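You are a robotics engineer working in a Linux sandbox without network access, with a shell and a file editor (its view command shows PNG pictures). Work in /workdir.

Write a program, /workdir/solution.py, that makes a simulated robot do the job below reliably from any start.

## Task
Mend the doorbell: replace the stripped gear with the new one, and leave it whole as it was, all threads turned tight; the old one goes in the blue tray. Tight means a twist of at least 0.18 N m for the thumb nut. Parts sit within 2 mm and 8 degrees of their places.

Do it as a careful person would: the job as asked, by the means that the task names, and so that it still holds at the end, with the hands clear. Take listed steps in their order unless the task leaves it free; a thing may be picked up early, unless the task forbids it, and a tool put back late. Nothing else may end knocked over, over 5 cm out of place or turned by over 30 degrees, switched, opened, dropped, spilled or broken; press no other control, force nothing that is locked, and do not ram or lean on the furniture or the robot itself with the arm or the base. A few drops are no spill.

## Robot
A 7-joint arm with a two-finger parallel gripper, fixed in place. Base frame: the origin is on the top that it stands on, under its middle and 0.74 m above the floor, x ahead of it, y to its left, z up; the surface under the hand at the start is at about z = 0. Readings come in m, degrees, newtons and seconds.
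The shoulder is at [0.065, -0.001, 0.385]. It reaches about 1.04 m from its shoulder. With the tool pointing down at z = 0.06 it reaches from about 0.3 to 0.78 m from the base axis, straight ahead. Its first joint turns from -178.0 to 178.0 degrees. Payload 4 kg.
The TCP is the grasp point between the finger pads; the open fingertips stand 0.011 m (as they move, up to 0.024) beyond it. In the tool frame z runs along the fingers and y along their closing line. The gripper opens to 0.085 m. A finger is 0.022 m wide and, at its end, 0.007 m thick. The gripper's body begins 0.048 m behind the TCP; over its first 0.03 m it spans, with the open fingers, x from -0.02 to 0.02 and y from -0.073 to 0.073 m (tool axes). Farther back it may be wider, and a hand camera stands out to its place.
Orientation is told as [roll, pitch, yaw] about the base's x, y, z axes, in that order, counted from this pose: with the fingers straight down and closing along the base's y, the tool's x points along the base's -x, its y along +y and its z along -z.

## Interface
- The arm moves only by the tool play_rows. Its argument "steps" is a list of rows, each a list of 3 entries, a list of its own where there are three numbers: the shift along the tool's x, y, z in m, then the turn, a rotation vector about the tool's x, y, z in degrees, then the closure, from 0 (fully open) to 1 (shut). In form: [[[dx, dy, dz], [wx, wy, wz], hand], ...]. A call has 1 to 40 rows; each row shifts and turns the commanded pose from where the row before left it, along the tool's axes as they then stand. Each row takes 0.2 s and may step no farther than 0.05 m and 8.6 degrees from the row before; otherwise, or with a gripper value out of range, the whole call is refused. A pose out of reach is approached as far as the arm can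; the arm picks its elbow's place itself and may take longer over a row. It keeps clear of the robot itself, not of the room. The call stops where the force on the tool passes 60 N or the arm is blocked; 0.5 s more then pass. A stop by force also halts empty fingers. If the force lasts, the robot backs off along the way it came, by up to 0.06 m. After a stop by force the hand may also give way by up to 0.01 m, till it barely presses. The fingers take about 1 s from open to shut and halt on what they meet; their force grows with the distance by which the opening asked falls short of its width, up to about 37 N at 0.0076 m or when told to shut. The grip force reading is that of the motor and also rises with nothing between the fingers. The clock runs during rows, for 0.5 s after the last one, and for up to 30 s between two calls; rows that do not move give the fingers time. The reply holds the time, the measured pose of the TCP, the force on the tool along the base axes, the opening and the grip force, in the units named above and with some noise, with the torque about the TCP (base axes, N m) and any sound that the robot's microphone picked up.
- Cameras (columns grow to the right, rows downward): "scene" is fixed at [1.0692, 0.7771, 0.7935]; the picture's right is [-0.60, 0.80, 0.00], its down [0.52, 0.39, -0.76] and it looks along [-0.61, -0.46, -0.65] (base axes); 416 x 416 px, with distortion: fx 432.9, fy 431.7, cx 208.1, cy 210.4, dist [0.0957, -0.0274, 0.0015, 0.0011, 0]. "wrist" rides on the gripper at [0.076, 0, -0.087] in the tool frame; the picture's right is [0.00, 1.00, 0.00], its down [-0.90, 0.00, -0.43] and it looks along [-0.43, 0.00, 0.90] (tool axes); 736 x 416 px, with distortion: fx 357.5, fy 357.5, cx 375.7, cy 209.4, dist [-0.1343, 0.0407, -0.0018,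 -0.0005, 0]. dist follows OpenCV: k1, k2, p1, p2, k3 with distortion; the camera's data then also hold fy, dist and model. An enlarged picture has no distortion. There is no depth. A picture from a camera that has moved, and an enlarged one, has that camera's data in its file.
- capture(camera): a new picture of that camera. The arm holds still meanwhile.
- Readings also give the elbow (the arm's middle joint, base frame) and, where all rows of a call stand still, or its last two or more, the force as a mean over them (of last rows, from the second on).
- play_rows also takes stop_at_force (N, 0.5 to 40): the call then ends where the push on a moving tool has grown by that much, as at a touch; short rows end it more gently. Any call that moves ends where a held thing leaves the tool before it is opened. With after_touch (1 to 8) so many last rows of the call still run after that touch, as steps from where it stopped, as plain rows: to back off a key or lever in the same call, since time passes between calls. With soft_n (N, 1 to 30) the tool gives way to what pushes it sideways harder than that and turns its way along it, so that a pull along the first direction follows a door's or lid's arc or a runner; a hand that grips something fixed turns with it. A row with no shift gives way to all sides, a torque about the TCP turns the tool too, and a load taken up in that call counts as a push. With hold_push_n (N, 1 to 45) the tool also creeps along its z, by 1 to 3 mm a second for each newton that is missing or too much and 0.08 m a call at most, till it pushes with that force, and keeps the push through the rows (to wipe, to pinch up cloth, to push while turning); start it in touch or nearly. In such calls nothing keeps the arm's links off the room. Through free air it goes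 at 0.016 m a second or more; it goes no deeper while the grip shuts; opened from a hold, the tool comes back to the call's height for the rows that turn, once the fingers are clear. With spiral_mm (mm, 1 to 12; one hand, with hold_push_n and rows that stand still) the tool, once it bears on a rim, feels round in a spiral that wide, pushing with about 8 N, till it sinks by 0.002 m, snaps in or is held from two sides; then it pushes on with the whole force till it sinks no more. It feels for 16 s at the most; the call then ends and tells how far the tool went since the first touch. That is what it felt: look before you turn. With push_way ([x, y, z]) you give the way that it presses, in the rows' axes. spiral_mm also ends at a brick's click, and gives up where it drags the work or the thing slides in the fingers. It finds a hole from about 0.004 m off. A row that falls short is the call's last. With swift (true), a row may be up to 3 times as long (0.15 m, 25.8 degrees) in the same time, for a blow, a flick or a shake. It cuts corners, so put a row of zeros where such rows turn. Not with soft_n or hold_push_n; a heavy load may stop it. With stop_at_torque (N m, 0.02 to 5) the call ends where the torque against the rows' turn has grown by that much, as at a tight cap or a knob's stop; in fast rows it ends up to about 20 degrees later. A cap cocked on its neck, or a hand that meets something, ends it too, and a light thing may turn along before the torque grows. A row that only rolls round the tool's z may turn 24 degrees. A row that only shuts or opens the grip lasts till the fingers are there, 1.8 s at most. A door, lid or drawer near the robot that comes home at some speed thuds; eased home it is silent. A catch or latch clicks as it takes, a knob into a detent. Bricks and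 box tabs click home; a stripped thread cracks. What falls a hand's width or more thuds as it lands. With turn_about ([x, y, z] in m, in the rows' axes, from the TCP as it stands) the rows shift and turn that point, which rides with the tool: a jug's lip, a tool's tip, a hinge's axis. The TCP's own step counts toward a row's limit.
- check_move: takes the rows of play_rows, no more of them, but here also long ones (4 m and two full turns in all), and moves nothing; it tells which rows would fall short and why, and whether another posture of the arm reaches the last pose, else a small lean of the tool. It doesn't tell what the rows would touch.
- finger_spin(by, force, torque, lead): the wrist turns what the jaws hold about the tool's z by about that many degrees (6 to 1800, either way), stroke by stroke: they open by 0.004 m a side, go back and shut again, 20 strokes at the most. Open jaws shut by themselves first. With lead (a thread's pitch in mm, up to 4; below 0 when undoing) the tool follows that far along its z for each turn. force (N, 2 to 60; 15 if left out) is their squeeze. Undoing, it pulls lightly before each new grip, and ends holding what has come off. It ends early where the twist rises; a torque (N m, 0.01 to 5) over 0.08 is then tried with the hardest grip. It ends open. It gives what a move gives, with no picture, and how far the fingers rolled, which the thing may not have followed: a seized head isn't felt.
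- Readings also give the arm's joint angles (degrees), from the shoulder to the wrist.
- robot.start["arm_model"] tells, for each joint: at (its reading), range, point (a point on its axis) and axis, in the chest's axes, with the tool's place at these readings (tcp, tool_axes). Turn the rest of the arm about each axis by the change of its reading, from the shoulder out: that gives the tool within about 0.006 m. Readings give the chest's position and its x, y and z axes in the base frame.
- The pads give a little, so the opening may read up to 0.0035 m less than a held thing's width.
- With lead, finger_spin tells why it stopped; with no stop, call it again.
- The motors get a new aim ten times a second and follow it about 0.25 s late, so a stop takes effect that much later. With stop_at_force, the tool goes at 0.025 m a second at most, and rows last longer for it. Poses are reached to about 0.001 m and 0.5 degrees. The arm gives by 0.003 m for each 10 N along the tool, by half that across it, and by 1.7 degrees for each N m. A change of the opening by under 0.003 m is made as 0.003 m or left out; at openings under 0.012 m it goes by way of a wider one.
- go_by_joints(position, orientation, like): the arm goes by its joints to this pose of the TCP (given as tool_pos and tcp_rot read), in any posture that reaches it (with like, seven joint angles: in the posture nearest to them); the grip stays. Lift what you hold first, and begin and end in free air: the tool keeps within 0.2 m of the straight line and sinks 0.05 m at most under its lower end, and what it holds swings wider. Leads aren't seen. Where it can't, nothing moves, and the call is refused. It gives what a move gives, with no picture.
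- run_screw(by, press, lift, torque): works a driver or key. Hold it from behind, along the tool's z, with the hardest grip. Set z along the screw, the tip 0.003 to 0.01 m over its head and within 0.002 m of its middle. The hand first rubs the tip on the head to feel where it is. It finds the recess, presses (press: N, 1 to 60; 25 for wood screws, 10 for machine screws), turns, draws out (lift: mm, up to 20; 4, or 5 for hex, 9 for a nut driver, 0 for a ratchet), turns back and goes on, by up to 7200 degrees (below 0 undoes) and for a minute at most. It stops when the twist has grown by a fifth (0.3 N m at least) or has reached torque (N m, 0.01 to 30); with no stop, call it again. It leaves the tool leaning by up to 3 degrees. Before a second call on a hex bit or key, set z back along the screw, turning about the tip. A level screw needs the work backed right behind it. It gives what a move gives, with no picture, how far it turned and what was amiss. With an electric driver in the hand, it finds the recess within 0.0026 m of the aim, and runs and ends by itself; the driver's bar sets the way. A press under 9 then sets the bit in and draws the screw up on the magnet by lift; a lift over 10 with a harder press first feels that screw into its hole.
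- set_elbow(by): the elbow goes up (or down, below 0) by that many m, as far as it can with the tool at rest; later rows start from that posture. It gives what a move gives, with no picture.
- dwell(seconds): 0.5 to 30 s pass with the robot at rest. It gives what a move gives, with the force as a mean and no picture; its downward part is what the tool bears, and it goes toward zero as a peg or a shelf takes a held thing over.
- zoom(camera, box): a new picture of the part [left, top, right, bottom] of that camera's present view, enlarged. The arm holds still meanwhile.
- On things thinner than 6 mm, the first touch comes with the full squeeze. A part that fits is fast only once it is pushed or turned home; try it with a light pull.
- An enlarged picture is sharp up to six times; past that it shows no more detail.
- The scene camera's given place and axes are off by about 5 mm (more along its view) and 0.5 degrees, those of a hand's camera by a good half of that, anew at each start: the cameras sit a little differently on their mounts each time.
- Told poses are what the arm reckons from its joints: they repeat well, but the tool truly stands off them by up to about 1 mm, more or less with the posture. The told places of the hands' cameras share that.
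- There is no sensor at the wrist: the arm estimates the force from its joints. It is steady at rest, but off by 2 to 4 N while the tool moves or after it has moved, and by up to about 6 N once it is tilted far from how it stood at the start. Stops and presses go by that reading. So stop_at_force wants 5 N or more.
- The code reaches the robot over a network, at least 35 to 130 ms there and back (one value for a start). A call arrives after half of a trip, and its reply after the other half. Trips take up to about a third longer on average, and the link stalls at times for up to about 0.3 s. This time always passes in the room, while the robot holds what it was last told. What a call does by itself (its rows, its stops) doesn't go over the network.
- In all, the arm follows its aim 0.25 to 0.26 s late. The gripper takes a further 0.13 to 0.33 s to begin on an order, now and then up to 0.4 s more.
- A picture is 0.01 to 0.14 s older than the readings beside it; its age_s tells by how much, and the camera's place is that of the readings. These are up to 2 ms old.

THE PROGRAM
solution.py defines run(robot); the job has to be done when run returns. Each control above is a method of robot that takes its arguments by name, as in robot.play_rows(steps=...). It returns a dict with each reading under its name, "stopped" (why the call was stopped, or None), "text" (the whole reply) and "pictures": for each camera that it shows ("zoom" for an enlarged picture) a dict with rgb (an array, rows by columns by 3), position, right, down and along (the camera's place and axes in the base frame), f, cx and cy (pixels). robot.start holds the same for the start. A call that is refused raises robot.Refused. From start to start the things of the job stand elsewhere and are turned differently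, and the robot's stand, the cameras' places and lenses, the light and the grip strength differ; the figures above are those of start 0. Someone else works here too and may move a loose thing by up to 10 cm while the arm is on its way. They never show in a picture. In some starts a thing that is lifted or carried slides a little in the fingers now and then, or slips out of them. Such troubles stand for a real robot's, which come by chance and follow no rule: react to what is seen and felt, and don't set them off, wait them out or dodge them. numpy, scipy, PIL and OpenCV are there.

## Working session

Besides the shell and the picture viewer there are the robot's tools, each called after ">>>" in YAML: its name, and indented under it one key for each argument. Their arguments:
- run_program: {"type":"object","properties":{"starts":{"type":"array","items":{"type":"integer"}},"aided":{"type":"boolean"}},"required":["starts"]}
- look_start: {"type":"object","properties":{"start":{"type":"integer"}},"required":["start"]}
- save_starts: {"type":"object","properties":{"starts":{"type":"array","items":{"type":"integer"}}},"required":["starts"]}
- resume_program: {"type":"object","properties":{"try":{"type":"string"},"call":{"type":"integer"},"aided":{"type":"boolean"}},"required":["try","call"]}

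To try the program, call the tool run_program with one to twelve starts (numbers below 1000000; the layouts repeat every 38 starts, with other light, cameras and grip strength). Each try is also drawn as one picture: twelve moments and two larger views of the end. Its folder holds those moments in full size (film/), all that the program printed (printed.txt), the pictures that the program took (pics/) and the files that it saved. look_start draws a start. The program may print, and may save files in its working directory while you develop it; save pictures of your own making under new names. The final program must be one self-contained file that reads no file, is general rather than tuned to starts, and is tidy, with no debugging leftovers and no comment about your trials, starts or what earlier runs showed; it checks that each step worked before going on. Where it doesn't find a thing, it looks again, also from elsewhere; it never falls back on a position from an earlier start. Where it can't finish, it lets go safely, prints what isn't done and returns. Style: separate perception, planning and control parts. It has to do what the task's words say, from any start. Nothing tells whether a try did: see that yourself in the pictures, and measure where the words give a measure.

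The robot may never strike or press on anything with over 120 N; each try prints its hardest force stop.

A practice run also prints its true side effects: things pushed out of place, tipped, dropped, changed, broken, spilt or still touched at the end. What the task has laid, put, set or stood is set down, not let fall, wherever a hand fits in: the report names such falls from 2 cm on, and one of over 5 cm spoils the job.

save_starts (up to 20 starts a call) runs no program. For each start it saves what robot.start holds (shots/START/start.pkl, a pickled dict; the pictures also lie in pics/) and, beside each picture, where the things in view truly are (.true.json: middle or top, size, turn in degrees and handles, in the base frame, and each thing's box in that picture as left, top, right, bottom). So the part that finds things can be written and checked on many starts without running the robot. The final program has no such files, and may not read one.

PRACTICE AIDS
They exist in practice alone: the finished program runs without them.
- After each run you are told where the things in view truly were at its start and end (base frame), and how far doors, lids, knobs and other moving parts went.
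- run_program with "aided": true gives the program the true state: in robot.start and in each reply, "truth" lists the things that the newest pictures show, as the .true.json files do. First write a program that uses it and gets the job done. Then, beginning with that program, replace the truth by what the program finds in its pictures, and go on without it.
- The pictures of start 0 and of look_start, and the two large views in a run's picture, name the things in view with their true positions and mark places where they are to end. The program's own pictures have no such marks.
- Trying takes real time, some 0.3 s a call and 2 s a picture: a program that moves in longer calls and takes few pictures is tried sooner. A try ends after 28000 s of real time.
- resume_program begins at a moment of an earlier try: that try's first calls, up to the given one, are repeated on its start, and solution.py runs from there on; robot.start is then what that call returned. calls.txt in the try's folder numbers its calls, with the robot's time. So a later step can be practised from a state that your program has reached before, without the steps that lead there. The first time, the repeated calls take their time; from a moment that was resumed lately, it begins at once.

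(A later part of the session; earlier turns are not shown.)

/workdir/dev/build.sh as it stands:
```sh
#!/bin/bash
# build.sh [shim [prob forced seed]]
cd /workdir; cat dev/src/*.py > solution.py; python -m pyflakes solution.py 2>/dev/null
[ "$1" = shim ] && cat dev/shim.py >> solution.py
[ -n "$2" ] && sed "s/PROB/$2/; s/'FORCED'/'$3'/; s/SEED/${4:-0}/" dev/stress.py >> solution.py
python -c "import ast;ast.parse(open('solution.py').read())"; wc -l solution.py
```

```bash
cd /workdir && cat dev/src/30_* dev/src/40_*
```

```text
# ---------------------------------------------------------------------------------------------
# Planning
# ---------------------------------------------------------------------------------------------

SHOULDER = np.array([0.06, 0.0, 0.385])
UPPER_ARM, FOREARM, HAND_LENGTH = 0.421, 0.314, 0.31
LEAST_STRETCH, FULL_STRETCH = 0.25, 0.708       # from the shoulder to the wrist's middle
WRIST_BEND, WRIST_TURN = 108, 150
TIP = 0.0235            # the fingertips stand this far beyond the TCP
HALF_FINGER, WRIST_RADIUS = 0.011, 0.05
SLACK = 0.014           # the fingers pass a part this much wider than they grip it
MOST_TILT = 60
CLUTTER_TOP = 0.03      # taken for the height of whatever the map shows that isn't table
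LOOSE_TOP = 0.058       # over any part that lies on the table
HIGH = 0.33             # the hand passes over the leaflet at this height


def tool_pose(place, z, facing, tilt=0.0):
    """The fingers down and the camera on the side of facing, to which the fingers lean by tilt."""
    return Pose(at(place, z), turn("z", facing) @ turn("y", -tilt) @ np.diag([1.0, -1.0, -1.0]))


def tilt_of(tool):
    return 180 - tool.lean


def upright(tool):
    return tool_pose(tool.p, tool.p[2], tool.yaw)


def outward(place):
    return bearing(np.asarray(place)[:2] - SHOULDER[:2])


def across(pose):
    """The way to face, of the two at right angles to a thing's x, that turns the wrist less."""
    return outward(pose.p) + wrap(pose.yaw + 90 - outward(pose.p), 180)


def wrist_turn(tool):
    return wrap(tool.yaw - outward(tool.p))


def wrist(tool):
    return tool.p - HAND_LENGTH * tool.R[:, 2]


def in_reach(tool, spare=0.0):
    """Whether the arm gets there with its elbow up."""
    reach = wrist(tool) - SHOULDER
    stretch = np.linalg.norm(reach)
    if not LEAST_STRETCH + spare < stretch < FULL_STRETCH - spare:
        return False
    droop = math.acos((stretch ** 2 + FOREARM ** 2 - UPPER_ARM ** 2) / (2 * stretch * FOREARM))
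    forearm = turn_about(unit(np.cross(UP, reach)), math.degrees(droop)) @ unit(reach)
    return (between(forearm, tool.R[:, 2]) < WRIST_BEND and apart(wrist(tool), SHOULDER) > 0.24
            and abs(wrist_turn(tool)) <= WRIST_TURN - tilt_of(tool) / 2)


def nearest_in_reach(place, z):
    """The place nearest to this one over which the upright tool can stand at height z."""
    far = math.sqrt((FULL_STRETCH - 0.02) ** 2 - (z + HAND_LENGTH - SHOULDER[2]) ** 2)
    return SHOULDER[:2] + np.clip(apart(place, SHOULDER), 0.32, far) * heading(outward(place))


def righted(tool):
    """The upright tool in this one's place, or as near to it as the arm reaches."""
    if in_reach(upright(tool)):
        return upright(tool)
    return tool_pose(nearest_in_reach(tool.p, tool.p[2]), tool.p[2], tool.yaw)


def path(a, b, step, angle):
    """Tool poses from after a up to b, at most a step and an angle apart.

    The turn about the vertical goes the way that keeps the wrist within its range.
    """
    swing = wrist_turn(b) - wrist_turn(a) + wrap(outward(b.p) - outward(a.p))
    first = turn("z", -a.yaw) @ a.R
    bend = Rotation.from_matrix(first.T @ turn("z", -b.yaw) @ b.R).as_rotvec()
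    turning = abs(swing) + math.degrees(np.linalg.norm(bend))
    count = max(1, math.ceil(max(np.linalg.norm(b.p - a.p) / step, turning / angle)))
    return [Pose(a.p + t * (b.p - a.p),
                 turn("z", a.yaw + t * swing) @ first @ Rotation.from_rotvec(t * bend).as_matrix())
            for t in np.arange(1, count + 1) / count]


def finger_points(opening):
    """Points on both faces of the fingers, in the tool's frame."""
    z = np.linspace(-0.048, TIP, 10)
    inner = np.full_like(z, opening / 2)
    thickness = (0.073 - opening / 2, 0.032, 0.018, 0.007)
    outer = inner + np.interp(z, (-0.048, -0.025, 0.005, TIP), thickness)
    x = np.interp(z, (-0.025, 0.005), (0.02, HALF_FINGER))
    return np.vstack([np.c_[i * x, j * y, z] for y in (inner, (inner + outer) / 2, outer)
                      for i in (-1, 0, 1) for j in (-1, 1)])


BODY_POINTS = np.array(     # on the gripper's palm and sides, the camera and the wrist
    [(x, y, -0.048) for x in steps(0.02, 0.01) for y in steps(0.07, 0.01)]
    + [(x, y, -0.08) for x in (-0.04, 0.04) for y in steps(0.06, 0.02)]
    + list(itertools.product((0.055, 0.075, 0.095), steps(0.045, 0.015), (-0.07, -0.11)))
    + [at(WRIST_RADIUS * heading(angle), z)
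       for angle in range(0, 360, 30) for z in np.linspace(-0.08, -0.36, 12)])


def hand_points(opening):
    return np.vstack([finger_points(opening), BODY_POINTS])


def arm_points(tool, hand):
    """The hand's points at a pose of the tool, and points under the forearm."""
    forearm = wrist(tool) + np.linspace(0, 0.4, 9)[:, None] * (SHOULDER - wrist(tool))
    return np.vstack([tool.place(hand), forearm - 0.045 * UP])


class Room:
    """What stands on the table: a map of it, and the poses of the things that are known."""

    def __init__(self, base, mosaic):
        self.grid = mosaic.grid
        self.leaflet = mosaic.leaflet()
        self.fixed = {BASE: base}
        self.parts = {}     # those that aren't held
        self.centre_bell(base.lifted_to(NUT.seat_z))
        table = mosaic.coloured("table")
        known = (mosaic.coloured("brass") + mosaic.coloured("blue")
                 + (self.distance(BASE, self.grid.plane(0)) < 0.012))
        self.bare = self.distances(table > 0.7, 3)
        self.uncluttered = self.distances(table + known > 0.15, 3)
        self.inland = self.distances(table + known > 0.5, 9)    # from edges and big things

    def centre_bell(self, nut):
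        """Puts the whole bell under its nut."""
        self.bell = nut.p[:2]
        self.fixed[BASE] = self.fixed[POST] = base = Pose(at(nut.p, 0), self.fixed[BASE].R)
        self.parts.update({part: base.lifted_to(part.seat_z) for part in (GONG, PINION)})
        self.parts[NUT] = nut

    @staticmethod
    def distances(free, speck):
        """For each cell, how far the nearest patch lies that isn't free and is no mere speck."""
        free = cv2.morphologyEx(free.astype(np.uint8), cv2.MORPH_CLOSE, np.ones((speck, speck)))
        free = np.pad(free[1:-1, 1:-1], 1)
        return (cv2.distanceTransform(free, cv2.DIST_L2, 5) - 0.5) * CELL

    def bodies(self, but=None):
        yield from self.fixed.items()
        yield from ((part.shape, pose) for part, pose in self.parts.items() if part is not but)

    def distance(self, shape, points):
        return shape.distance(self.fixed[shape].inverse().place(points))

    def ground(self, points):
        """The height of what a part would lie on at these places."""
        z = np.zeros(points.shape[:-1])
        for shape, level in ((TRAY, TRAY_FLOOR), (BASE, BOARD_TOP), (BASE, PLATE_TOP)):
            z[self.distance(shape, points * (1, 1, 0) + (level - 0.001) * UP) < 0] = level
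        return z

    def post_gap(self, tool):
        """How far the post's tip is from the wrist; it is too thin for the hand's points to find."""
        x, y, z = tool.inverse().place(at(self.bell, POST_TOP))
        return outside(math.hypot(x, y) - WRIST_RADIUS, z + 0.075)

    def leaflet_gap(self, points):
        if self.leaflet is None:
            return np.full(points.shape[:-1], 1.0)
        x, y, z = np.moveaxis(self.leaflet.inverse().place(points), -1, 0)
        front = (SHEET_LEAN * z - SHEET_HEIGHT * y) / math.hypot(SHEET_LEAN, SHEET_HEIGHT)
        aside = np.maximum(np.abs(x) - SHEET_WIDTH / 2, 0)
        return np.hypot(aside, np.max([front, y - SHEET_DEPTH, z - SHEET_HEIGHT, 0 * z], axis=0))

    def gap(self, points, but=None, most=0.01):
        """How far points are from the low things, up to a limit; the table doesn't count."""
        clutter = np.hypot(self.grid.read(self.uncluttered, points),
                           np.maximum(points[..., 2] - CLUTTER_TOP, 0))
        gap = np.minimum(clutter, most)
        for shape, pose in self.bodies(but):
            local = pose.inverse().place(points)
            near = np.linalg.norm(local - shape.middle, axis=-1) < shape.radius + most
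            if near.any():
                gap[near] = np.minimum(gap[near], shape.distance(local[near]))
        return gap

    def headroom(self, points):
        """How far points have to rise to pass freely over the low things."""
        rise = LOOSE_TOP - points[:, 2].min()
        for shape, pose in self.bodies():
            hull, middle = pose.place(shape.hull), pose.place(shape.middle)
            spread = np.linalg.norm((hull - middle)[:, :2], axis=1).max()
            near = np.linalg.norm((points - middle)[:, :2], axis=1) < max(spread + 0.02, 0.055)
            if near.any():
                rise = max(rise, hull[:, 2].max() + 0.012 - points[near, 2].min())
        return rise

    def at_rest(self, part, pose):
        """A measured pose, set level where it nearly is, and down on the nearest likely support."""
        middle = part.middle(pose)
        if pose.lean < 7:
            pose = Pose.flat(middle, middle[2] - part.height / 2, pose.yaw)
        lowest = min(pose.place(part.shape.hull), key=lambda point: point[2])
        levels = list(self.ground(np.array([middle, lowest])))
        seat = SPINDLE if part.shape is GEAR_SHAPE else POST
        if seat in self.fixed and apart(middle, self.fixed[seat].p) < 0.006:
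            levels.append(part.seat_z)
        sink = min((level - lowest[2] for level in levels), key=abs)
        return pose.shifted(sink * UP) if abs(sink) < 0.005 else pose

    def hiding_places(self, part, mosaic):
        """Where a map shows a part's colour that nothing known accounts for, likeliest first."""
        cells = mosaic.grid.plane(0)
        ground = self.ground(cells)
        on_table = (self.grid.read(self.uncluttered, cells) > 0) & (self.distance(BASE, cells) > 0)
        allowed = (self.leaflet_gap(cells) > 0) & (on_table | (ground > 0))
        for other, pose in self.parts.items():
            if other.colour == part.colour:
                allowed &= mosaic.grid.distance(other.middle(pose)) > other.radius + 0.004
        return [at(place, self.ground(at(place, 0)) + part.height / 2)
                for place in mosaic.spot(part, ground + part.height / 2, allowed)]

    def neighbours(self, part, pose):
        """The parts that were laid aside and now lie close to this one."""
        return [other for other, there in self.parts.items()
                if other is not OLD_GEAR and apart(there.p, self.bell) > 2 * GEAR_DISTANCE
                and apart(there.p, pose.p) < part.radius + other.radius + 0.02]


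def footing(part, hold, tool):
    """The height of what meets the ground first: the held part or a fingertip."""
    tips = tool.place(np.array([(x, 0, TIP) for x in (-HALF_FINGER, HALF_FINGER)]))
    return min(part.lowest(tool @ hold), tips[:, 2].min())


def resting_tilt(part, hold):
    """The tool's tilt that sets a held part down most nearly upright, and the part's lean then."""
    if abs(hold.R[1, 2]) > 0.7:     # held by its ends
        return 0, 90
    swing = math.degrees(math.atan2(hold.R[0, 2], -hold.R[2, 2]))
    for tilt in np.linspace(np.clip(swing, -MOST_TILT, MOST_TILT), 0, 13):
        tool = tool_pose((0, 0), 0, 0, tilt)
        if tool.place(BODY_POINTS)[:, 2].min() > footing(part, hold, tool) + 0.012:
            break
    return tilt, abs(swing - tilt)


def resting_tool(part, hold, spot, facing):
    """The tool's pose at which a held part stands on a spot."""
    tool = tool_pose((0, 0), 0, facing, resting_tilt(part, hold)[0])
    return tool.shifted(spot - at(part.middle(tool @ hold), footing(part, hold, tool)))


@dataclass(frozen=True, eq=False)
class Grasp:
    width: float
    grip: float     # the turn about the part's axis
    hold: Pose      # of the part in the tool's frame
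    plain: bool     # by the part's first band, with the fingers along its axis
    cost: float

    def tool(self, pose):
        return pose @ self.hold.inverse()


@functools.cache
def grasps(part):
    """All ways to hold a part; those cost less that let it be set upright with a deep grip."""
    found = []

    def add(width, tool, grips, cost):
        fingers = np.vstack([finger_points(width + extra) for extra in (0.003, SLACK)])
        if part.shape.distance(tool.place(fingers)).min() > 0.0004:
            cost += 5 * (cost > 0) + resting_tilt(part, tool.inverse())[1] / 2
            found.extend(Grasp(width, grip, (Pose.flat((0, 0), 0, grip) @ tool).inverse(),
                               cost < 1, cost) for grip in grips)

    for rank, band in enumerate(part.bands):
        pads = ((0, band.depth), (0.004, 0.005), (-0.004, 0.005), (0.006, 0.001), (-0.006, 0.001))
        for swing, (x, depth) in itertools.product(range(-170, 180, 10), pads):
            tool = tool_pose((band.x, 0), band.z, 0, swing) @ Pose.flat((-x, 0), depth - TIP)
            add(band.width, tool, band.grips, rank + abs(swing) / 20 + 700 * abs(x))
    if part.radius < 0.02:
        for side in (90, -90):
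            tool = Pose(part.shape.middle, turn("x", side)) @ Pose.flat((0, 0), 0.007 - TIP)
            add(part.height, tool, ANY_WAY, 5)
    return found


def plan_grasp(room, part, pose, liked=None, shunned=()):
    """The best grasp of a part where it lies, or None. Tools near the shunned ones come last."""
    options = []
    for grasp in grasps(part):
        tool = grasp.tool(pose)
        if tilt_of(tool) < MOST_TILT and abs(tool.R[2, 1]) < 0.6:
            cost = (grasp.cost + tilt_of(tool) / 8 + abs(wrist_turn(tool)) / 100
                    + 2 * (liked is not None and grasp.grip != liked)
                    + 12 * sum(np.abs(tool.R - other.R).max() < 0.3 for other in shunned))
            options.append((cost, grasp, tool))
    least, chosen = math.inf, None
    for cost, grasp, tool in sorted(options, key=lambda option: option[0]):
        if cost >= least:
            break
        back = tool.shifted(-0.08 * tool.R[:, 2])
        within = tool.place(finger_points(0.5 * grasp.width))
        if not (in_reach(tool) and in_reach(back) and room.post_gap(tool) > 0
                and room.distance(TRAY, within).min() > 0):
            continue
        coming = arm_points(tool, hand_points(grasp.width + SLACK))
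        coming = np.vstack([coming, coming - 0.03 * tool.R[:, 2]])
        points = np.vstack([coming, tool.place(finger_points(grasp.width))])
        tall = room.leaflet_gap(points).min()
        if points[:, 2].min() < 0.0005 or tall < 0.006 or room.gap(points, part).min() < 0.0005:
            continue
        side_room = room.gap(coming + 0.007 * UP, part).min()
        cost += 300 * max(0.025 - tall, 0) + 1500 * max(0.007 - side_room, 0)
        if cost < least:
            least, chosen = cost, grasp
    return chosen


def plan_spot(room, part, hold, hand, facing, shunned=()):
    """A spot on bare table near the bell for a held part, and the way that the tool then faces."""
    cells = room.grid.plane(0.005)
    spare = np.minimum(room.bare, room.gap(cells, most=0.1) - 0.012) - max(part.radius, 0.03)
    cost = room.grid.distance(room.bell) + 4 * np.maximum(0.03 - spare, 0)
    cost += 2 * np.maximum(0.13 - room.inland, 0)
    for place in shunned:
        spare[room.grid.distance(place) < 0.04] = 0
    for place in room.grid.peaks(np.where(spare > 0.004, 2 - cost, 0), 0, 0.015, 400):
        for change in (0, 30, -30, 60, -60, 90, -90, 135, -135, 180):
            tool = resting_tool(part, hold, at(place, 0), facing + change)
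            poses = [tool, tool.shifted(0.08 * UP), upright(tool)]
            if all(in_reach(pose, 0.01) and room.leaflet_gap(arm_points(pose, hand)).min() > 0.03
                   and min(room.post_gap(pose), *room.gap(pose.place(hand))) > 0.008
                   for pose in poses):
                return at(place, 0), facing + change
    raise Failure(f"there is no free place for the {part.name}")


def plan_route(room, start, goal, hand):
    """Tool poses that lead the hand's points over the low things and round the leaflet to goal.

    Where it can, the tool is tilted only at the two ends, as swinging it about winds up the wrist.
    """
    def along(route):
        return [route[0]] + [pose for leg in zip(route, route[1:]) for pose in path(*leg, 0.02, 15)]

    def leaflet_gap(poses):
        return room.leaflet_gap(np.vstack([arm_points(pose, hand) for pose in poses])).min()

    first, last = righted(start), righted(goal)
    middle = at((start.p + goal.p) / 2, min(start.p[2], goal.p[2]))
    asides = [Pose(middle + at(size * heading(angle), 0), last.R)
              for size in (0.06, 0.12, 0.18) for angle in range(0, 360, 45)]
    for detour in [[first, last], [last], [first], []] + [[aside] for aside in asides]:
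        level = [pose.lifted_to(0) for pose in (start, *detour, goal)]
        z = room.headroom(np.vstack([pose.place(hand) for pose in along(level)]))
        route = [pose.lifted_to(max(z, pose.p[2])) for pose in (start, *detour, goal)]
        poses = along(route)
        needed = min(0.025, 0.8 * leaflet_gap([route[0], route[-1]]))
        if all(map(in_reach, poses[1:-1])) and leaflet_gap(poses) >= needed:
            return route + [goal]
    top = HIGH - TIP - min(pose.lifted_to(0).place(hand)[:, 2].min() for pose in (start, goal))
    ends = [pose.lifted_to(top) for pose in (start, goal)]
    return [*filter(in_reach, ends[:1]), *map(righted, ends), *filter(in_reach, ends[1:]), goal]


# ---------------------------------------------------------------------------------------------
# Control
# ---------------------------------------------------------------------------------------------

FULL_OPENING = 0.085


def reported_pose(reply):
    R = Rotation.from_euler("xyz", reply["tcp_rot"], degrees=True).as_matrix()
    return Pose(np.array(reply["tool_pos"], float), R @ np.diag([-1.0, 1.0, -1.0]))


class Arm:
    """Moves to poses. The robot takes steps from its last aim, so that aim is kept track of."""

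    def __init__(self, robot):
        self.robot = robot
        self.reply = robot.start
        self.aim = self.pose
        self.closure = 0.0
        self.held = None        # the part in the fingers
        self.hold = None        # its pose in the tool's frame
        self.held_width = 0.0
        self.parted = None      # the pose in which a part last left them

    @property
    def pose(self):
        return reported_pose(self.reply)

    @property
    def width(self):
        return self.reply["gripper_width"]

    @property
    def carried(self):
        return self.pose @ self.hold

    @property
    def wound(self):
        """Whether tilting the tool has left the elbow far to one side, or the wrist turned over."""
        angles = self.reply["joint angles"]
        return tilt_of(self.aim) < 5 and (abs(angles[2]) > 62 or abs(angles[4]) > 100)

    def trust_readings(self, weight=1.0):
        pose = self.pose
        error = Rotation.from_matrix(self.aim.R.T @ pose.R).as_rotvec()
        self.aim = Pose(self.aim.p + weight * (pose.p - self.aim.p),
                        self.aim.R @ Rotation.from_rotvec(weight * error).as_matrix())

    def take(self, part, hold):
        self.held, self.hold, self.held_width = part, hold, self.width

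    def lose(self):
        if self.held:
            self.held, self.parted = None, self.carried

    def check_load(self):
        gone = "left the tool" in (self.reply["stopped"] or "")
        if self.held and (gone or self.width < self.held_width - 0.004):
            part = self.held
            self.lose()
            self.trust_readings()
            raise Mishap(f"the {part.name} slipped out of the fingers")

    def play(self, rows, **stops):
        """Runs the rows, and tells whether they were stopped."""
        for i in range(0, len(rows), 40):
            self.reply = self.robot.play_rows(steps=rows[i:i + 40], **stops)
            self.check_load()
            if self.reply["stopped"]:
                return True
        return False

    def rows_to(self, poses):
        rows = []
        for pose in poses:
            step = self.aim.inverse() @ pose
            twist = Rotation.from_matrix(step.R).as_rotvec(degrees=True)
            rows.append([step.p.tolist(), twist.tolist(), self.closure])
            self.aim = pose
        return rows

    def move(self, *goals):
        """Goes through free air by way of the goals."""
        poses, step = [self.aim], 0.02 if self.held else 0.045
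        for goal in goals:
            if np.linalg.norm(goal.p - poses[-1].p) + np.abs(goal.R - poses[-1].R).max() > 1e-6:
                poses += path(poses[-1], goal, step, 8.2)
        if len(poses) == 1:
            return
        stopped = self.play(self.rows_to(poses[1:]))
        off = np.linalg.norm(self.pose.p - self.aim.p)
        self.trust_readings(1.0 if stopped or off > 0.003 else 0.35)
        if stopped or off > 0.02:
            raise Mishap("the arm didn't get through")

    def unwind(self, place):
        """Goes by the joints to the plainest posture, with the tool upright and facing outward."""
        self.reply = self.robot.go_by_joints(
            position=place.tolist(), orientation=[0, 0, wrap(outward(place) + 180)],
            like=[outward(place), 20, 0, 90, 0, 70, 0])
        self.trust_readings()
        self.check_load()

    def settle(self, goal):
        """Goes to a goal that has to be met closely."""
        for _ in range(3):
            self.move(goal)
            if apart(self.pose.p, goal.p) < 0.0006:
                break

    def feel(self, way, goal, force, beyond=0.0):
        """Feels its way straight on till it is level with goal, or that far beyond it.

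        Gives how far short of goal it ended. A touch that comes early is tried a second time.
        """
        for _ in range(2):
            end = self.aim.shifted(way * (way @ (goal.p - self.aim.p) + beyond))
            stopped = self.play(self.rows_to(path(self.aim, end, 0.004, 8)), stop_at_force=force)
            short = way @ (goal.p - self.pose.p)
            if stopped:
                self.aim = self.aim.shifted(way * (way @ (self.pose.p - self.aim.p)))
            if not stopped or short < 0.002:
                break
        return short

    def roll(self, degrees):
        """Turns the tool about its own z."""
        count = math.ceil(abs(degrees) / 23)
        self.aim = Pose(self.aim.p, self.aim.R @ turn("z", degrees))
        if self.play([[[0, 0, 0], [0, 0, degrees / count], self.closure]] * count):
            self.trust_readings()

    def open(self, width):
        self.lose()
        if self.closure != 1 - width / FULL_OPENING:
            self.closure = 1 - width / FULL_OPENING
            self.play([[[0, 0, 0], [0, 0, 0], self.closure]])

    def shut(self, width):
        """Shuts the fingers, and tells whether they met something of this width."""
        self.closure = 1.0
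        self.play([[[0, 0, 0], [0, 0, 0], self.closure]])
        return -0.0045 < self.width - width < 0.003

    def twist_home(self, torque, pitch):
        """Turns what lies between the fingers, and tells whether the twist rose to the torque."""
        self.reply = self.robot.finger_spin(by=60, force=60, torque=torque, lead=1000 * pitch)
        self.trust_readings()
        self.closure = 1 - self.width / FULL_OPENING
        return "torque asked" in self.reply["text"]


class Camera:
    """The camera on the hand."""

    def __init__(self, arm):
        self.arm = arm
        self.mount = np.zeros(3)
        self.first = View(arm.robot.start["pictures"]["wrist"])
        self.first_pose = arm.pose

    def wide(self):
        reply = self.arm.robot.capture(camera="wrist")
        return View(reply["pictures"]["wrist"], self.mount, self.arm.width)

    def close(self, point, radius):
        """An enlarged view of what lies within radius of a point."""
        point = (self.first_pose @ self.arm.pose.inverse()).place(point)
        size = np.array(self.first.rgb.shape[1::-1])
        pixels = radius * self.first.focal[0] / np.linalg.norm(point - self.first.origin)
        half = size * np.clip(pixels / size[1], 1 / 12, 1 / 2)
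        middle = np.clip(self.first.project(point), half, size - half)
        box = np.r_[middle - half, middle + half].tolist()
        return View(self.arm.robot.zoom(camera="wrist", box=box)["pictures"]["zoom"], self.mount)
```

```bash
cd /workdir && cat dev/src/50_*
```

```text
# ---------------------------------------------------------------------------------------------
# The job
# ---------------------------------------------------------------------------------------------

TIGHT = 0.25        # N m, with a margin over what is asked
STROKE = 250        # of the wrist, in turning the nut
NUT_BAND = NUT.bands[0]
NUT_GRIP_Z = NUT_BAND.z - NUT_BAND.depth + TIP      # of the TCP over the nut's foot
NUT_OPENING = NUT_BAND.width + SLACK
THREAD_END = NUT.seat_z + PITCH * THREAD_TURN / 360
NUDGES = ((0, 0, 0), (0, 0, 0), (0.001, 0, 2), (-0.001, 0, -2), (0, 0.001, -4), (0, -0.001, 4))


def is_at(seen, seat):
    """Whether a part that was looked for lies on its seat, as far as one view can tell."""
    return seen is not None and apart(seen.p, seat.p) < 0.0025 and abs(seen.p[2] - seat.p[2]) < 0.003


class Job:
    def __init__(self, robot):
        self.robot = robot
        self.arm = Arm(robot)
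        self.camera = Camera(self.arm)
        self.room = None
        self.wood = None        # the hues of the table
        self.seats = {}         # for each part's shape, its pose on the bell
        self.grips = {}         # and the grip at which it was taken from there

    # Getting about

    def hand(self):
        """Points on the hand and on what it holds, in the tool's frame."""
        load = [self.arm.hold.place(self.arm.held.shape.hull)] if self.arm.held else []
        return np.vstack([hand_points(self.arm.width), *load])

    def travel(self, goal):
        if self.room is None:
            return self.arm.move(self.arm.aim.lifted_to(max(HIGH, self.arm.aim.p[2])), goal)
        if self.arm.wound:
            aloft = righted(self.arm.aim.lifted_to(HIGH + 0.09))
            self.arm.move(*plan_route(self.room, self.arm.aim, aloft, self.hand()))
            self.arm.unwind(aloft.p)
        self.arm.move(*plan_route(self.room, self.arm.aim, goal, self.hand()))

    def way_out(self, tool):
        return UP if self.arm.held else -tool.R[:, 2]

    def over(self, tool):
        """The pose on the way out from this one at which the hand is free to move about."""
        way = self.way_out(tool)
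        return tool.shifted(way * max(0.03, self.room.headroom(tool.place(self.hand())) / way[2]))

    def rise(self):
        self.arm.move(self.over(self.arm.aim))

    def stances(self, place, lowest, turns):
        """Takes the hand round over a place, higher up where the leaflet is in the way."""
        side = 1 if wrist_turn(self.arm.aim) > 0 else -1
        for angle in turns:
            for z in np.linspace(lowest, HIGH, 7):
                near = nearest_in_reach(place, z)
                tool = tool_pose(near, z, outward(near) + side * angle)
                if z == HIGH or self.room.leaflet_gap(arm_points(tool, self.hand())).min() > 0.025:
                    break
            self.travel(tool)
            yield

    def look_round(self, place, z=HIGH, turns=(144, 72, 0, -72, -144)):
        if not self.arm.held:
            self.arm.open(FULL_OPENING)
        return [self.camera.wide() for _ in self.stances(place, z, turns)]

    def search(self, place):
        """Maps of the table: first round a place, then from over the bell and all about it."""
        yield Mosaic(self.look_round(place, 0.17), self.wood, place, 0.3)
        bell = self.room.bell
        for centre in [bell] + [bell + 0.2 * heading(outward(bell) + a) for a in (90, -90, 180)]:
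            yield Mosaic(self.look_round(centre), self.wood, centre, 0.45)

    # Learning where things are

    def wide_views(self):
        yield View(self.robot.start["pictures"]["scene"])
        for angle in (0, 40, -40, 80, -80):
            yield from self.look_round(0.55 * heading(angle), turns=(60, -60))
            yield View(self.robot.capture(camera="scene")["pictures"]["scene"])

    def find_bell(self):
        """The bell's place, and views from over it."""
        for view in self.wide_views():
            for place in spot_bell(view):
                views = self.look_round(place)
                seen = [p for view in views for p in spot_bell(view) if apart(p, place) < 0.08]
                if len(seen) >= 3:
                    return np.median(seen, axis=0), views
        raise Failure("the doorbell wasn't found")

    def measure_nut(self, place):
        """Looks at the nut from three sides, which gives the bell's axis and the camera's mount."""
        guess = Pose.flat(place, NUT.seat_z)
        for z in (0.145, 0.155, 0.15):
            views = [self.camera.close(NUT.middle(guess), 0.032)
                     for _ in self.stances(place, z, (STROKE / 2, 0, -STROKE / 2))]
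            poses, scores = zip(*(fit(view, NUT.shape, guess, 0.014, 15, 0.01) for view in views))
            axis, mount, misfit = solve_mount(views, poses, NUT.seat_z)
            if min(scores) > SURE and misfit < 0.0015:
                self.camera.mount = mount
                return Pose.flat(axis, NUT.seat_z, poses[0].yaw)
        raise Failure("the thumb nut wasn't made out")

    def note_tray(self, mosaic, least=0.75):
        """Takes the tray's pose from a map, and tells whether that shows it well enough."""
        tray, score = mosaic.tray()
        if score > least:
            self.room.fixed[TRAY] = tray
        return score > least

    def find_tray(self, mosaics):
        if not any(self.note_tray(mosaic, 0.5) for mosaic in mosaics):
            raise Failure("the blue tray wasn't found")
        return self.room.fixed[TRAY]

    def survey(self):
        bell, views = self.find_bell()
        self.wood = np.median([table_hues(view, bell) for view in views], axis=0)
        overview = Mosaic(views, self.wood, bell, 0.45)
        self.room = Room(Pose.flat(bell, 0, base_yaw(views, bell)), overview)
        self.find_tray(itertools.chain([overview], self.search(bell)))
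        nut = self.measure_nut(bell)
        self.room.centre_bell(nut)
        self.seats[NUT.shape] = nut.lifted_to(THREAD_END)

    def inspect(self, part, point):
        """Looks from three sides for a part that lies in any way near a point."""
        views = [self.camera.close(point + 0.01 * UP, part.shape.radius + 0.02)
                 for _ in self.stances(point, 0.15, (120, 0, -120))]
        pose, score = locate(views, part, point)
        return self.room.at_rest(part, pose) if score > FAIRLY_SURE else None

    def guesses(self, part):
        """Where a part may lie: first where it was last seen, then wherever a search finds it."""
        last = self.room.parts.pop(part, None)
        yield last
        for mosaic in self.search((last or self.arm.parted or self.arm.aim).p):
            self.note_tray(mosaic)
            for point in self.room.hiding_places(part, mosaic):
                yield self.inspect(part, point)

    def sight(self, part, guess, shift, spin, rise=0.0):
        """A close look at a part: its pose, or None where it isn't near the guess."""
        view = self.camera.close(part.middle(guess), part.radius + shift + 0.005)
        pose, score = fit(view, part.shape, guess, shift, min(spin, part.symmetry / 2), rise)
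        return pose if score > SURE else None

    def first_sight(self, part):
        """The pose of the part that is now the topmost on the bell."""
        bell, yaw = self.room.bell, self.room.fixed[BASE].yaw
        for angle in (0, 60, -60):
            self.travel(self.over(tool_pose(bell, part.seat_z + TIP, outward(bell) + angle)))
            self.arm.open(part.bands[0].width + SLACK)
            if part is OLD_GEAR:
                view = self.camera.close(at(bell, part.seat_z), GEAR_DISTANCE + 0.024)
                guesses = [Pose.flat(bell + GEAR_DISTANCE * heading(side), part.seat_z, side)
                           for side in yaw + np.arange(0, 360, 90)]
                pose, score = best(fit(view, part.shape, guess, 0.005, 10) for guess in guesses)
                pose = pose if score > SURE else None
            else:
                pose = self.sight(part, Pose.flat(bell, part.seat_z, yaw), 0.003, 180)
            if pose:
                return pose
        raise Failure(f"the {part.name} wasn't made out on the bell")

    def find(self, part, shunned=()):
        """Brings the open hand over a part; gives the part's pose and how to grasp it."""
        for guess in filter(None, self.guesses(part)):
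            grasp = plan_grasp(self.room, part, guess, self.grips.get(part.shape), shunned)
            if grasp is None:
                self.make_room(part, guess)
                continue
            self.room.parts[part] = guess
            self.travel(self.over(grasp.tool(guess)))
            self.arm.open(grasp.width + SLACK)
            pose = self.sight(part, guess, 0.006, 9)
            if pose:
                self.room.parts[part] = pose
                return pose, grasp
            del self.room.parts[part]
        raise Failure(f"the {part.name} wasn't found within reach")

    def check_hold(self):
        """Looks at the held part, which may have slid or swung between the fingers."""
        part, tool, guess = self.arm.held, self.arm.pose, self.arm.carried
        view = self.camera.close(part.middle(guess), part.radius + 0.01)
        spin = min(14, part.symmetry / 2)
        pose, score = fit(view, part.shape, guess, 0.006, spin, 0.008, 12, [tool.R[:, 1]])
        if score < SURE:
            return
        if between(pose.R[:, 2], guess.R[:, 2]) < 2.5:
            R = guess.R @ turn("z", (guess.inverse() @ pose).yaw)
            level = Pose(part.middle(pose) - R @ part.shape.middle, R)
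            slid = abs(level.p[2] - guess.p[2]) > 0.001
            pose, _ = fit(view, part.shape, level if slid else level.lifted_to(guess.p[2]),
                          0.002, min(spin, 2), 0.002 * slid)
        self.arm.hold = tool.inverse() @ pose

    # Handling

    def let_go(self):
        self.arm.open(min(FULL_OPENING, max(self.arm.width + SLACK, 0.03)))

    def pick(self, part, pose, grasp):
        """Comes down on a part, grips it and lifts it; tells whether that worked."""
        tool = grasp.tool(pose)
        way = tool.R[:, 2]
        self.arm.settle(tool.shifted(way * (way @ (self.arm.aim.p - tool.p))))
        if self.arm.feel(way, tool, 8) > 0.003:
            return False
        if self.arm.shut(grasp.width):
            seen = self.sight(part, pose, 0.004, 14)
            if seen or not grasp.plain:
                if part is not NEW_GEAR and part.shape not in self.grips:
                    self.seats[part.shape], self.grips[part.shape] = seen or pose, grasp.grip
                self.arm.take(part, self.arm.pose.inverse() @ seen if seen else grasp.hold)
                del self.room.parts[part]
                if self.arm.feel(UP, self.over(self.arm.aim), 12) < 0.003:
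                    return True
                self.arm.feel(-UP, tool, 8)
                self.room.parts[part] = pose
        self.arm.open(grasp.width + SLACK)
        return False

    def pick_up(self, part):
        """Picks a part up in whatever way it can, and tells whether that is fit to put it on."""
        if self.arm.held:
            self.park()
        shunned = []
        for _ in range(6):
            pose, grasp = self.find(part, shunned)
            if self.pick(part, pose, grasp):
                return grasp.plain and pose.lean < 1
            self.rise()
            shunned.append(grasp.tool(pose))
            if len(shunned) % 2 == 0:
                del self.room.parts[part]
        raise Failure(f"the {part.name} couldn't be picked up")

    def make_room(self, part, pose):
        """Shifts a part that keeps the fingers from this one, if there is such."""
        for other in self.room.neighbours(part, pose):
            if plan_grasp(self.room, other, self.room.parts[other]):
                self.room.parts[part] = pose
                self.pick_up(other)
                self.park()
                raise Mishap(f"the {other.name} was in the way")

    def fetch(self, part):
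        """Picks a part up squarely; where it lies badly, it is first shifted or stood upright."""
        if not any(self.pick_up(part) for _ in range(6)):
            raise Failure(f"the {part.name} couldn't be stood upright")

    def release(self, pose):
        """Lets go of the held part; gives its pose as it is then seen, if that is near this one."""
        part = self.arm.held
        self.let_go()
        self.room.parts[part] = pose
        self.rise()
        seen = self.sight(part, pose, 0.005, 10, 0.008)
        if seen:
            self.room.parts[part] = self.room.at_rest(part, seen)
        return seen

    def set_down(self, spot, facing):
        """Sets the held part on a spot, and tells whether it met the ground there."""
        part = self.arm.held
        self.travel(self.over(resting_tool(part, self.arm.hold, spot, facing)))
        self.check_hold()
        tool = resting_tool(part, self.arm.hold, spot, facing)
        self.arm.move(tool.lifted_to(self.arm.aim.p[2]))
        if not -0.007 < self.arm.feel(-UP, tool, 6, 0.009) < 0.005:
            self.rise()
            return False
        pose = self.arm.carried
        if not self.release(Pose.flat(part.middle(pose), spot[2], pose.yaw)) or pose.lean > 25:
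            del self.room.parts[part]
        return True

    def park(self):
        part, shunned = self.arm.held, []
        for _ in range(4):
            spot, facing = plan_spot(self.room, part, self.arm.hold, hand_points(self.arm.width),
                                     self.arm.aim.yaw, shunned)
            if self.set_down(spot, facing):
                return
            shunned.append(spot)
        raise Failure(f"the {part.name} couldn't be set down")

    def slide_on(self, seat):
        """Lowers the held part to a seat; where it doesn't go on, it is laid aside again."""
        part = self.arm.held
        self.travel(self.over(seat @ self.arm.hold.inverse()))
        for x, y, yaw in NUDGES:
            self.check_hold()
            tool = Pose.flat(seat.p[:2] + (x, y), seat.p[2], seat.yaw + yaw) @ self.arm.hold.inverse()
            above = tool.shifted((part.clear_z + 0.006 - seat.p[2]) * UP)
            self.arm.move(above.lifted_to(self.arm.aim.p[2]))
            self.arm.settle(above)
            if self.arm.feel(-UP, tool, 8, 0.004) < 0.002:
                return
            self.arm.feel(UP, above, 12)
        self.park()
        raise Mishap(f"the {part.name} didn't go on")

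    # The nut

    def nut_tool(self, turned, side):
        """The tool on the nut when that is turned so far from tight, at one end of a stroke."""
        z = NUT.seat_z + NUT_GRIP_Z + PITCH * np.clip(turned, 0, THREAD_TURN) / 360
        return tool_pose(self.room.bell, z, outward(self.room.bell) + side * STROKE / 2)

    def grip_nut(self, tool):
        self.arm.move(tool)
        if not self.arm.shut(NUT_BAND.width):
            raise Mishap("the thumb nut isn't between the fingers")

    def unscrew(self):
        tool = self.nut_tool(0, -1)
        self.travel(self.over(tool))
        self.arm.open(NUT_OPENING)
        self.arm.feel(-UP, tool, 8)
        for turned in range(STROKE, 2 * THREAD_TURN, STROKE):
            self.grip_nut(self.nut_tool(turned - STROKE, -1))
            self.arm.roll(-STROKE)
            tool = self.nut_tool(turned, 1)
            if turned > THREAD_TURN:
                self.arm.move(tool)
                if self.arm.feel(UP, tool.shifted(0.008 * UP), 7) < 0.002:
                    self.arm.take(NUT, tool_pose((0, 0), NUT_GRIP_Z, 15).inverse())
                    self.grips[NUT.shape] = None
                    del self.room.parts[NUT]
                    return
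                self.arm.move(tool)
            self.arm.open(NUT_OPENING)
            self.arm.roll(STROKE)
        raise Failure("the thumb nut didn't come off")

    def start_nut(self):
        """Sets the held nut on the end of the thread and gives it its first stroke."""
        bell, yaw = self.room.bell, self.nut_tool(0, 1).yaw - self.arm.hold.inverse().yaw
        self.slide_on(Pose.flat(bell, THREAD_END, yaw))
        pressed = self.arm.carried.p[2] - 0.001
        self.arm.move(*(Pose.flat(bell, pressed - PITCH * a / 360, yaw - a) @ self.arm.hold.inverse()
                        for a in np.linspace(0, STROKE, 33)))
        self.room.parts[NUT] = self.arm.carried

    def run_down(self, turned):
        """Turns the nut home from so far out and on, and tells whether it then bears the twist."""
        self.arm.open(NUT_OPENING)
        self.arm.move(self.nut_tool(turned, -1))
        for left in range(turned, -120, -STROKE):
            self.arm.roll(-STROKE)
            self.grip_nut(self.nut_tool(left, 1))
            self.arm.roll(STROKE)
            self.arm.open(NUT_OPENING)
        self.arm.move(self.nut_tool(0, 0))
        return self.arm.twist_home(TIGHT, PITCH)

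    # The steps, each for one part

    def get_ready(self, part):
        _, grasp = self.find(part)
        if not grasp.plain:
            self.pick_up(part)
            self.park()

    def take_off(self, part):
        """Ends with the part in the fingers."""
        if part is NUT and part.shape not in self.grips:
            return self.unscrew()
        if part.shape not in self.seats:
            self.seats[part.shape] = self.room.parts[part] = self.first_sight(part)
            if part is OLD_GEAR:
                self.room.fixed[SPINDLE] = self.seats[part.shape].lifted_to(0)
        self.fetch(part)

    def lay_aside(self, part):
        self.take_off(part)
        self.park()
        if part not in self.room.parts:
            raise Mishap(f"the {part.name} doesn't lie where it was set down")

    def look_at_tray(self):
        """The tray's pose as seen from over it."""
        tray = self.room.fixed[TRAY]
        for _ in range(4):
            self.travel(tool_pose(tray.p, 0.15, across(tray)))
            here = Mosaic([self.camera.wide()], self.wood, tray.p, 0.25)
            last, tray = tray, self.find_tray(itertools.chain([here], self.search(tray.p)))
            if apart(last.p, tray.p) < 0.02:
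                return tray
        raise Failure("the blue tray doesn't stay in its place")

    def scrap(self, part):
        self.take_off(part)
        tray = self.look_at_tray()
        if self.set_down(at(tray.p, TRAY_FLOOR), across(tray)) and part in self.room.parts:
            place = self.look_at_tray().inverse().place(self.room.parts[part].p)
            if (np.abs(place[:2]) < np.array(TRAY_SIZE) / 2 - part.radius).all():
                return
        raise Mishap(f"the {part.name} doesn't lie in the tray")

    def put_on(self, part):
        """The part is turned so that the hand stands much as it did in taking it off."""
        self.fetch(part)
        seat = self.seats[part.shape]
        change = self.grips[part.shape] - self.arm.hold.inverse().yaw
        change -= wrap(change, part.symmetry) if part.symmetry else 0
        seat = Pose.flat(seat.p, part.seat_z, seat.yaw + change)
        self.slide_on(seat)
        pose = self.release(seat)
        if not is_at(pose, seat) or abs(wrap(pose.yaw - seat.yaw)) > 7:
            raise Mishap(f"the {part.name} doesn't sit right")

    def screw_on(self, part):
        self.fetch(part)
        self.start_nut()
        tight = any(self.run_down(turned) for turned in (THREAD_TURN - STROKE, 0, 0, 0))
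        self.arm.open(NUT_OPENING)
        self.rise()
        if not tight:
            raise Mishap(f"the {part.name} didn't come tight")
        seat = Pose.flat(self.room.bell, part.seat_z)
        if not is_at(self.sight(part, seat, 0.004, 15, 0.008), seat):
            raise Failure(f"the {part.name} doesn't sit right")

    def persist(self, step, part):
        """Does a step, and begins it anew after a mishap."""
        for again in range(6):
            try:
                if again:
                    self.recover(part)
                return step(part)
            except Mishap as mishap:
                print(f"Held up, as {mishap}.")
        raise Failure(f"the {part.name} went amiss too often")

    def is_off(self, part):
        shape = part.shape
        return shape in self.grips and not is_at(self.room.parts.get(part), self.seats[shape])

    def recover(self, part):
        """Frees the hand. A part that was lost over its seat is first looked for there."""
        if not self.arm.held:
            self.let_go()
            seat = self.seats.get(part.shape)
            if seat and apart(self.arm.pose.p, seat.p) < 0.01:
                self.room.parts.setdefault(part, seat)
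        self.arm.feel(UP, self.over(upright(self.arm.aim)), 20)

    def withdraw(self):
        """Sets down what is held, and takes the open hand up and away."""
        if self.room is None:
            return
        if self.arm.held:
            with contextlib.suppress(Failure):
                self.park()
        if self.arm.held:
            self.arm.feel(-UP, self.arm.aim.lifted_to(0), 6)
        self.let_go()
        self.arm.feel(UP, self.over(upright(self.arm.aim)), 20)
        self.arm.move(self.arm.aim.lifted_to(max(0.22, self.arm.aim.p[2])))


def run(robot):
    job = Job(robot)
    undone = [("find", job.get_ready, NEW_GEAR)]
    undone += [("take off", job.lay_aside, part) for part in (NUT, GONG, STRIKER, PINION)]
    undone += [("lay in the tray", job.scrap, OLD_GEAR)]
    undone += [("put on", job.put_on, part) for part in (NEW_GEAR, PINION, STRIKER, GONG)]
    undone += [("screw on", job.screw_on, NUT)]
    try:
        job.survey()
        for words, step, part in list(undone):
            try:
                job.persist(step, part)
                undone.remove((words, step, part))
            except Failure as failure:
                if part is not OLD_GEAR or not job.is_off(part):
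                    raise
                print(f"Going on, though {failure}.")
    except (Failure, robot.Refused) as failure:
        print(f"Stopped, as {failure}.")
    with contextlib.suppress(Failure, robot.Refused):
        job.withdraw()
    if undone:
        print("Not done:", "; ".join(f"{words} the {part.name}" for words, _, part in undone))
    else:
        print("The doorbell is mended.")
```

```bash
cd /workdir && cat dev/shim.py dev/stress.py dev/ed.py dev/tl.sh
```

```text
# ---- development shim (not part of the final program)
import pickle as _pk, time as _tm, traceback as _tb
_LOG=open('log.txt','w'); _N=[0]; _LAST={}
_pr0=print
def _log(*a): _pr0(*a,file=_LOG,flush=True)
_KN={'stopped','text','time','tool_pos','tcp_rot','ft_force','ft_torque','gripper_width','grasp_force','joint angles','elbow','chest position','chest axes','pictures','truth','mean force',"joints allow a turn about the tool's z of",'arm_model'}
_SEEN={}; _FIRST={}
def _truth(r):
    for t in r.get('truth') or []:
        if 'yaw' not in t or 'tilt' not in t or 'foot_top_z' not in t or t['name'] in('scrap','maple block','walnut strip'): continue
        k=(tuple(t['centre']),t['yaw'],t['tilt'],t['foot_top_z'][0]); _LAST[t['name']]=t; _FIRST.setdefault(t['name'],t)
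        if _SEEN.get(t['name'])!=k: _SEEN[t['name']]=k; _log('        TRUE',t['name'],*k)
class _Proxy:
    def __init__(s,r): s._r=r; s.start=r.start; s.Refused=r.Refused; _truth(r.start)
    def __getattr__(s,name):
        f=getattr(s._r,name)
        def g(**kw):
            r=f(**kw); _N[0]+=1
            import sys; fr=sys._getframe(1); st=[]
            while fr and fr.f_code.co_name not in('run','_run'): st.append(fr.f_code.co_name); fr=fr.f_back
            k={a:(len(b) if a=='steps' else b) for a,b in kw.items() if a!='box'}
            if name in('zoom','capture'): _log(_N[0],name,'/'.join(st[::-1][-4:]))
            else: _log(_N[0],'/'.join(x for x in st[::-1][-5:] if x!='play'),*[f'{a[:12]}={b}' for a,b in k.items()],'t',r['time'],r['tool_pos'],r['tcp_rot'],'F',r['ft_force'],'Tz',r['ft_torque'][2],'w',r['gripper_width'],'j3',round(r['joint angles'][2]),'j7',round(r['joint angles'][6]),('STOP '+r['stopped'][:200]) if r['stopped'] else '',{a:r[a] for a in r if a not in _KN and not a.startswith('stopped')} or '')
            _truth(r); return r
        return g
_fit0=fit; _loc0=locate
def _note(kind,view,shape,pose,score,t0,extra=''):
    part=[p for p in (NUT,GONG,STRIKER,PINION,NEW_GEAR) if p.shape is shape][0]; nm=part.name.split()[-1]
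    ts=[t for n,t in _LAST.items() if nm in n]; e=''; c=part.middle(pose)
    if ts:
        t=min(ts,key=lambda t:apart(t['centre'],c)); e=f"ERR {np.round((c-t['centre'])*1e3,1)} yaw {wrap(pose.yaw-t['yaw'],part.symmetry or 1):.1f} truetilt {t['tilt']}"
    _log(f'    {kind} {nm} {np.round(pose.p,4)} yaw {pose.yaw:.1f} lean {pose.lean:.1f} score {score:.3f} {extra} cpu {_tm.process_time()-t0:.1f}',e)
    im=view.rgb[:,:,::-1].copy(); rows=shape.outline((view.origin-pose.p)@pose.R)
    for u,v in view.project(pose.place(rows[:,:3])): cv2.circle(im,(int(round(u)),int(round(v))),1,(0,255,0),-1)
    cv2.putText(im,f'{_N[0]} {nm} {score:.3f}',(5,20),0,0.7,(0,255,255),2); cv2.imwrite(f'fit_{_N[0]:03d}.jpg',im)
def fit(view,shape,guess,*a,**k):
    t0=_tm.process_time(); pose,score=_fit0(view,shape,guess,*a,**k); _note('FIT',view,shape,pose,score,t0,f'd {np.round((pose.p-guess.p)*1e3,1)}'); return pose,score
def locate(views,part,middle):
    t0=_tm.process_time(); pose,score=_loc0(views,part,middle); _note('LOC',views[-1],part.shape,pose,score,t0,f'from {np.round(middle,3)}')
    _pk.dump(dict(views=[{k:v for k,v in vars(v).items() if k!='_edges'} for v in views],name=part.name,middle=middle+0.022*UP,truth=dict(_LAST)),open(f'loc_{_N[0]:03d}.pkl','wb')); return pose,score
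_pg0=plan_grasp
def plan_grasp(room,part,pose,*a):
    t0=_tm.process_time(); g=_pg0(room,part,pose,*a)
    if g: tl=g.tool(pose); _log(f'    GRASP {part.name} lean {pose.lean:.0f} w {g.width} grip {g.grip} plain {g.plain} tilt {tilt_of(tl):.0f} rest {np.round(resting_tilt(part,g.hold))} wt {wrist_turn(tl):.0f} cpu {_tm.process_time()-t0:.1f}')
    else: _log('    GRASP none',part.name)
    return g
def print(*a,**k): _pr0(*[str(x).replace('Held up, as the ','').replace(' out of the fingers','') for x in a],**{'end':' ',**k}); _log('    SAY',*a)
_run=run
def run(robot):
    try: _run(_Proxy(robot))
    except Exception: _log(_tb.format_exc()); _pr0(_tb.format_exc()[-600:])
    _pk.dump((_FIRST,_LAST),open('truth.pkl','wb'))

# ---- stress: injected drops (development only)
_ST={'rng':None,'done':set()}; _P=float('PROB'); _FORCED=float('FORCED')
_mv0=Arm.move; _fl0=Arm.feel
def _rng(arm):
    if _ST['rng'] is None: _ST['rng']=np.random.default_rng(int(arm.robot.start['pictures']['scene']['f']*1000)+SEED)
    return _ST['rng']
def _key(arm):
    import sys; fr=sys._getframe(2); st=[]
    while fr: st.append(fr.f_code.co_name); fr=fr.f_back
    step=[x for x in st if x in('lay_aside','scrap','put_on','screw_on')]
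    return st,(arm.held,step[0] if step else None)
def _drop(arm,how):
    _pr0(f'[{how} {arm.held.name.split()[-1]}]',end=''); _log('    INJECT',how,arm.held.name)
    arm.robot.play_rows(steps=[[[0,0,0],[0,0,0],1-(arm.width+0.02)/0.085]])
    arm.reply=arm.robot.play_rows(steps=[[[0,0,0],[0,0,0],1.0]]); arm.held_width=1; arm.check_load()
def _move(arm,*goals):
    st,key=_key(arm)
    if arm.held and st[0]=='travel' and key[1] and key not in _ST['done']:
        _ST['done'].add(key); r=_rng(arm)
        if r.random()<_P:
            poses=[arm.aim]
            for g in goals: poses+=path(poses[-1],g,0.02,8)
            k=r.integers(1,len(poses)); _mv0(arm,*poses[1:k+1]); forced=r.random()<_FORCED
            if forced:
                a=arm.aim; T=tool_pose(a.p,a.p[2]+0.01,a.yaw,r.uniform(35,55))
                if in_reach(T) and arm.held is not GONG: _mv0(arm,T)
            _drop(arm,'F' if forced else 'N')
    return _mv0(arm,*goals)
def _feel(arm,way,goal,force,beyond=0.0):
    st,key=_key(arm); key+=('feel',)
    if arm.held and st[0] in('pick','slide_on') and abs(goal.p[2]-arm.aim.p[2])>0.02 and key not in _ST['done']:
        _ST['done'].add(key); r=_rng(arm)
        if r.random()<_P/3:
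            _fl0(arm,way,arm.aim.shifted(r.uniform(0.2,0.9)*(goal.p-arm.aim.p)),force); _drop(arm,'L')
    return _fl0(arm,way,goal,force,beyond)
Arm.move=_move; Arm.feel=_feel
import atexit
_F={}; _c=[None]
def edit(p):
    p=p if '/' in p else [f for f in __import__('glob').glob('/workdir/dev/src/*.py') if f.split('/')[-1].startswith(p)][0]
    _F.setdefault(p,open(p).read()); _c[0]=p
def rep(a,b):
    s=_F[_c[0]]; assert s.count(a)==1,(s.count(a),a); _F[_c[0]]=s.replace(a,b)
def cut(a,b,new):
    s=_F[_c[0]]; i=s.index(a); j=s.index(b,i); _F[_c[0]]=s[:i]+new+s[j:]
def save():
    for p,s in _F.items(): open(p,'w').write(s)
#!/bin/bash
# tl.sh run pattern before after
grep -v "^[0-9]* \(zoom\|capture\)" runs/$1/log.txt | grep -v '^  File\|^    [a-z~^]\|^Trace' | sed -e 's/ steps=/ s/; s/stop_at_forc/f/; s/ Tz [-0-9.]* / /; s/ j3 [-0-9]* j7 [-0-9]*//; s/^ *//; s/ cpu [0-9.]*//; s/lean/l/; s/truetilt/tt/; s/, /,/g; s/  */ /g; s/stopped in row/row/; s/the force on the tool changed by as much as was asked/touch/' | grep -B$3 -A$4 -- "$2" | cut -c1-${5:-220}
```

```bash
cd /workdir && dev/build.sh shim 0.3 0.3 1 && cp -r dev/src dev/src_v3
```

```text
1865 solution.py
```

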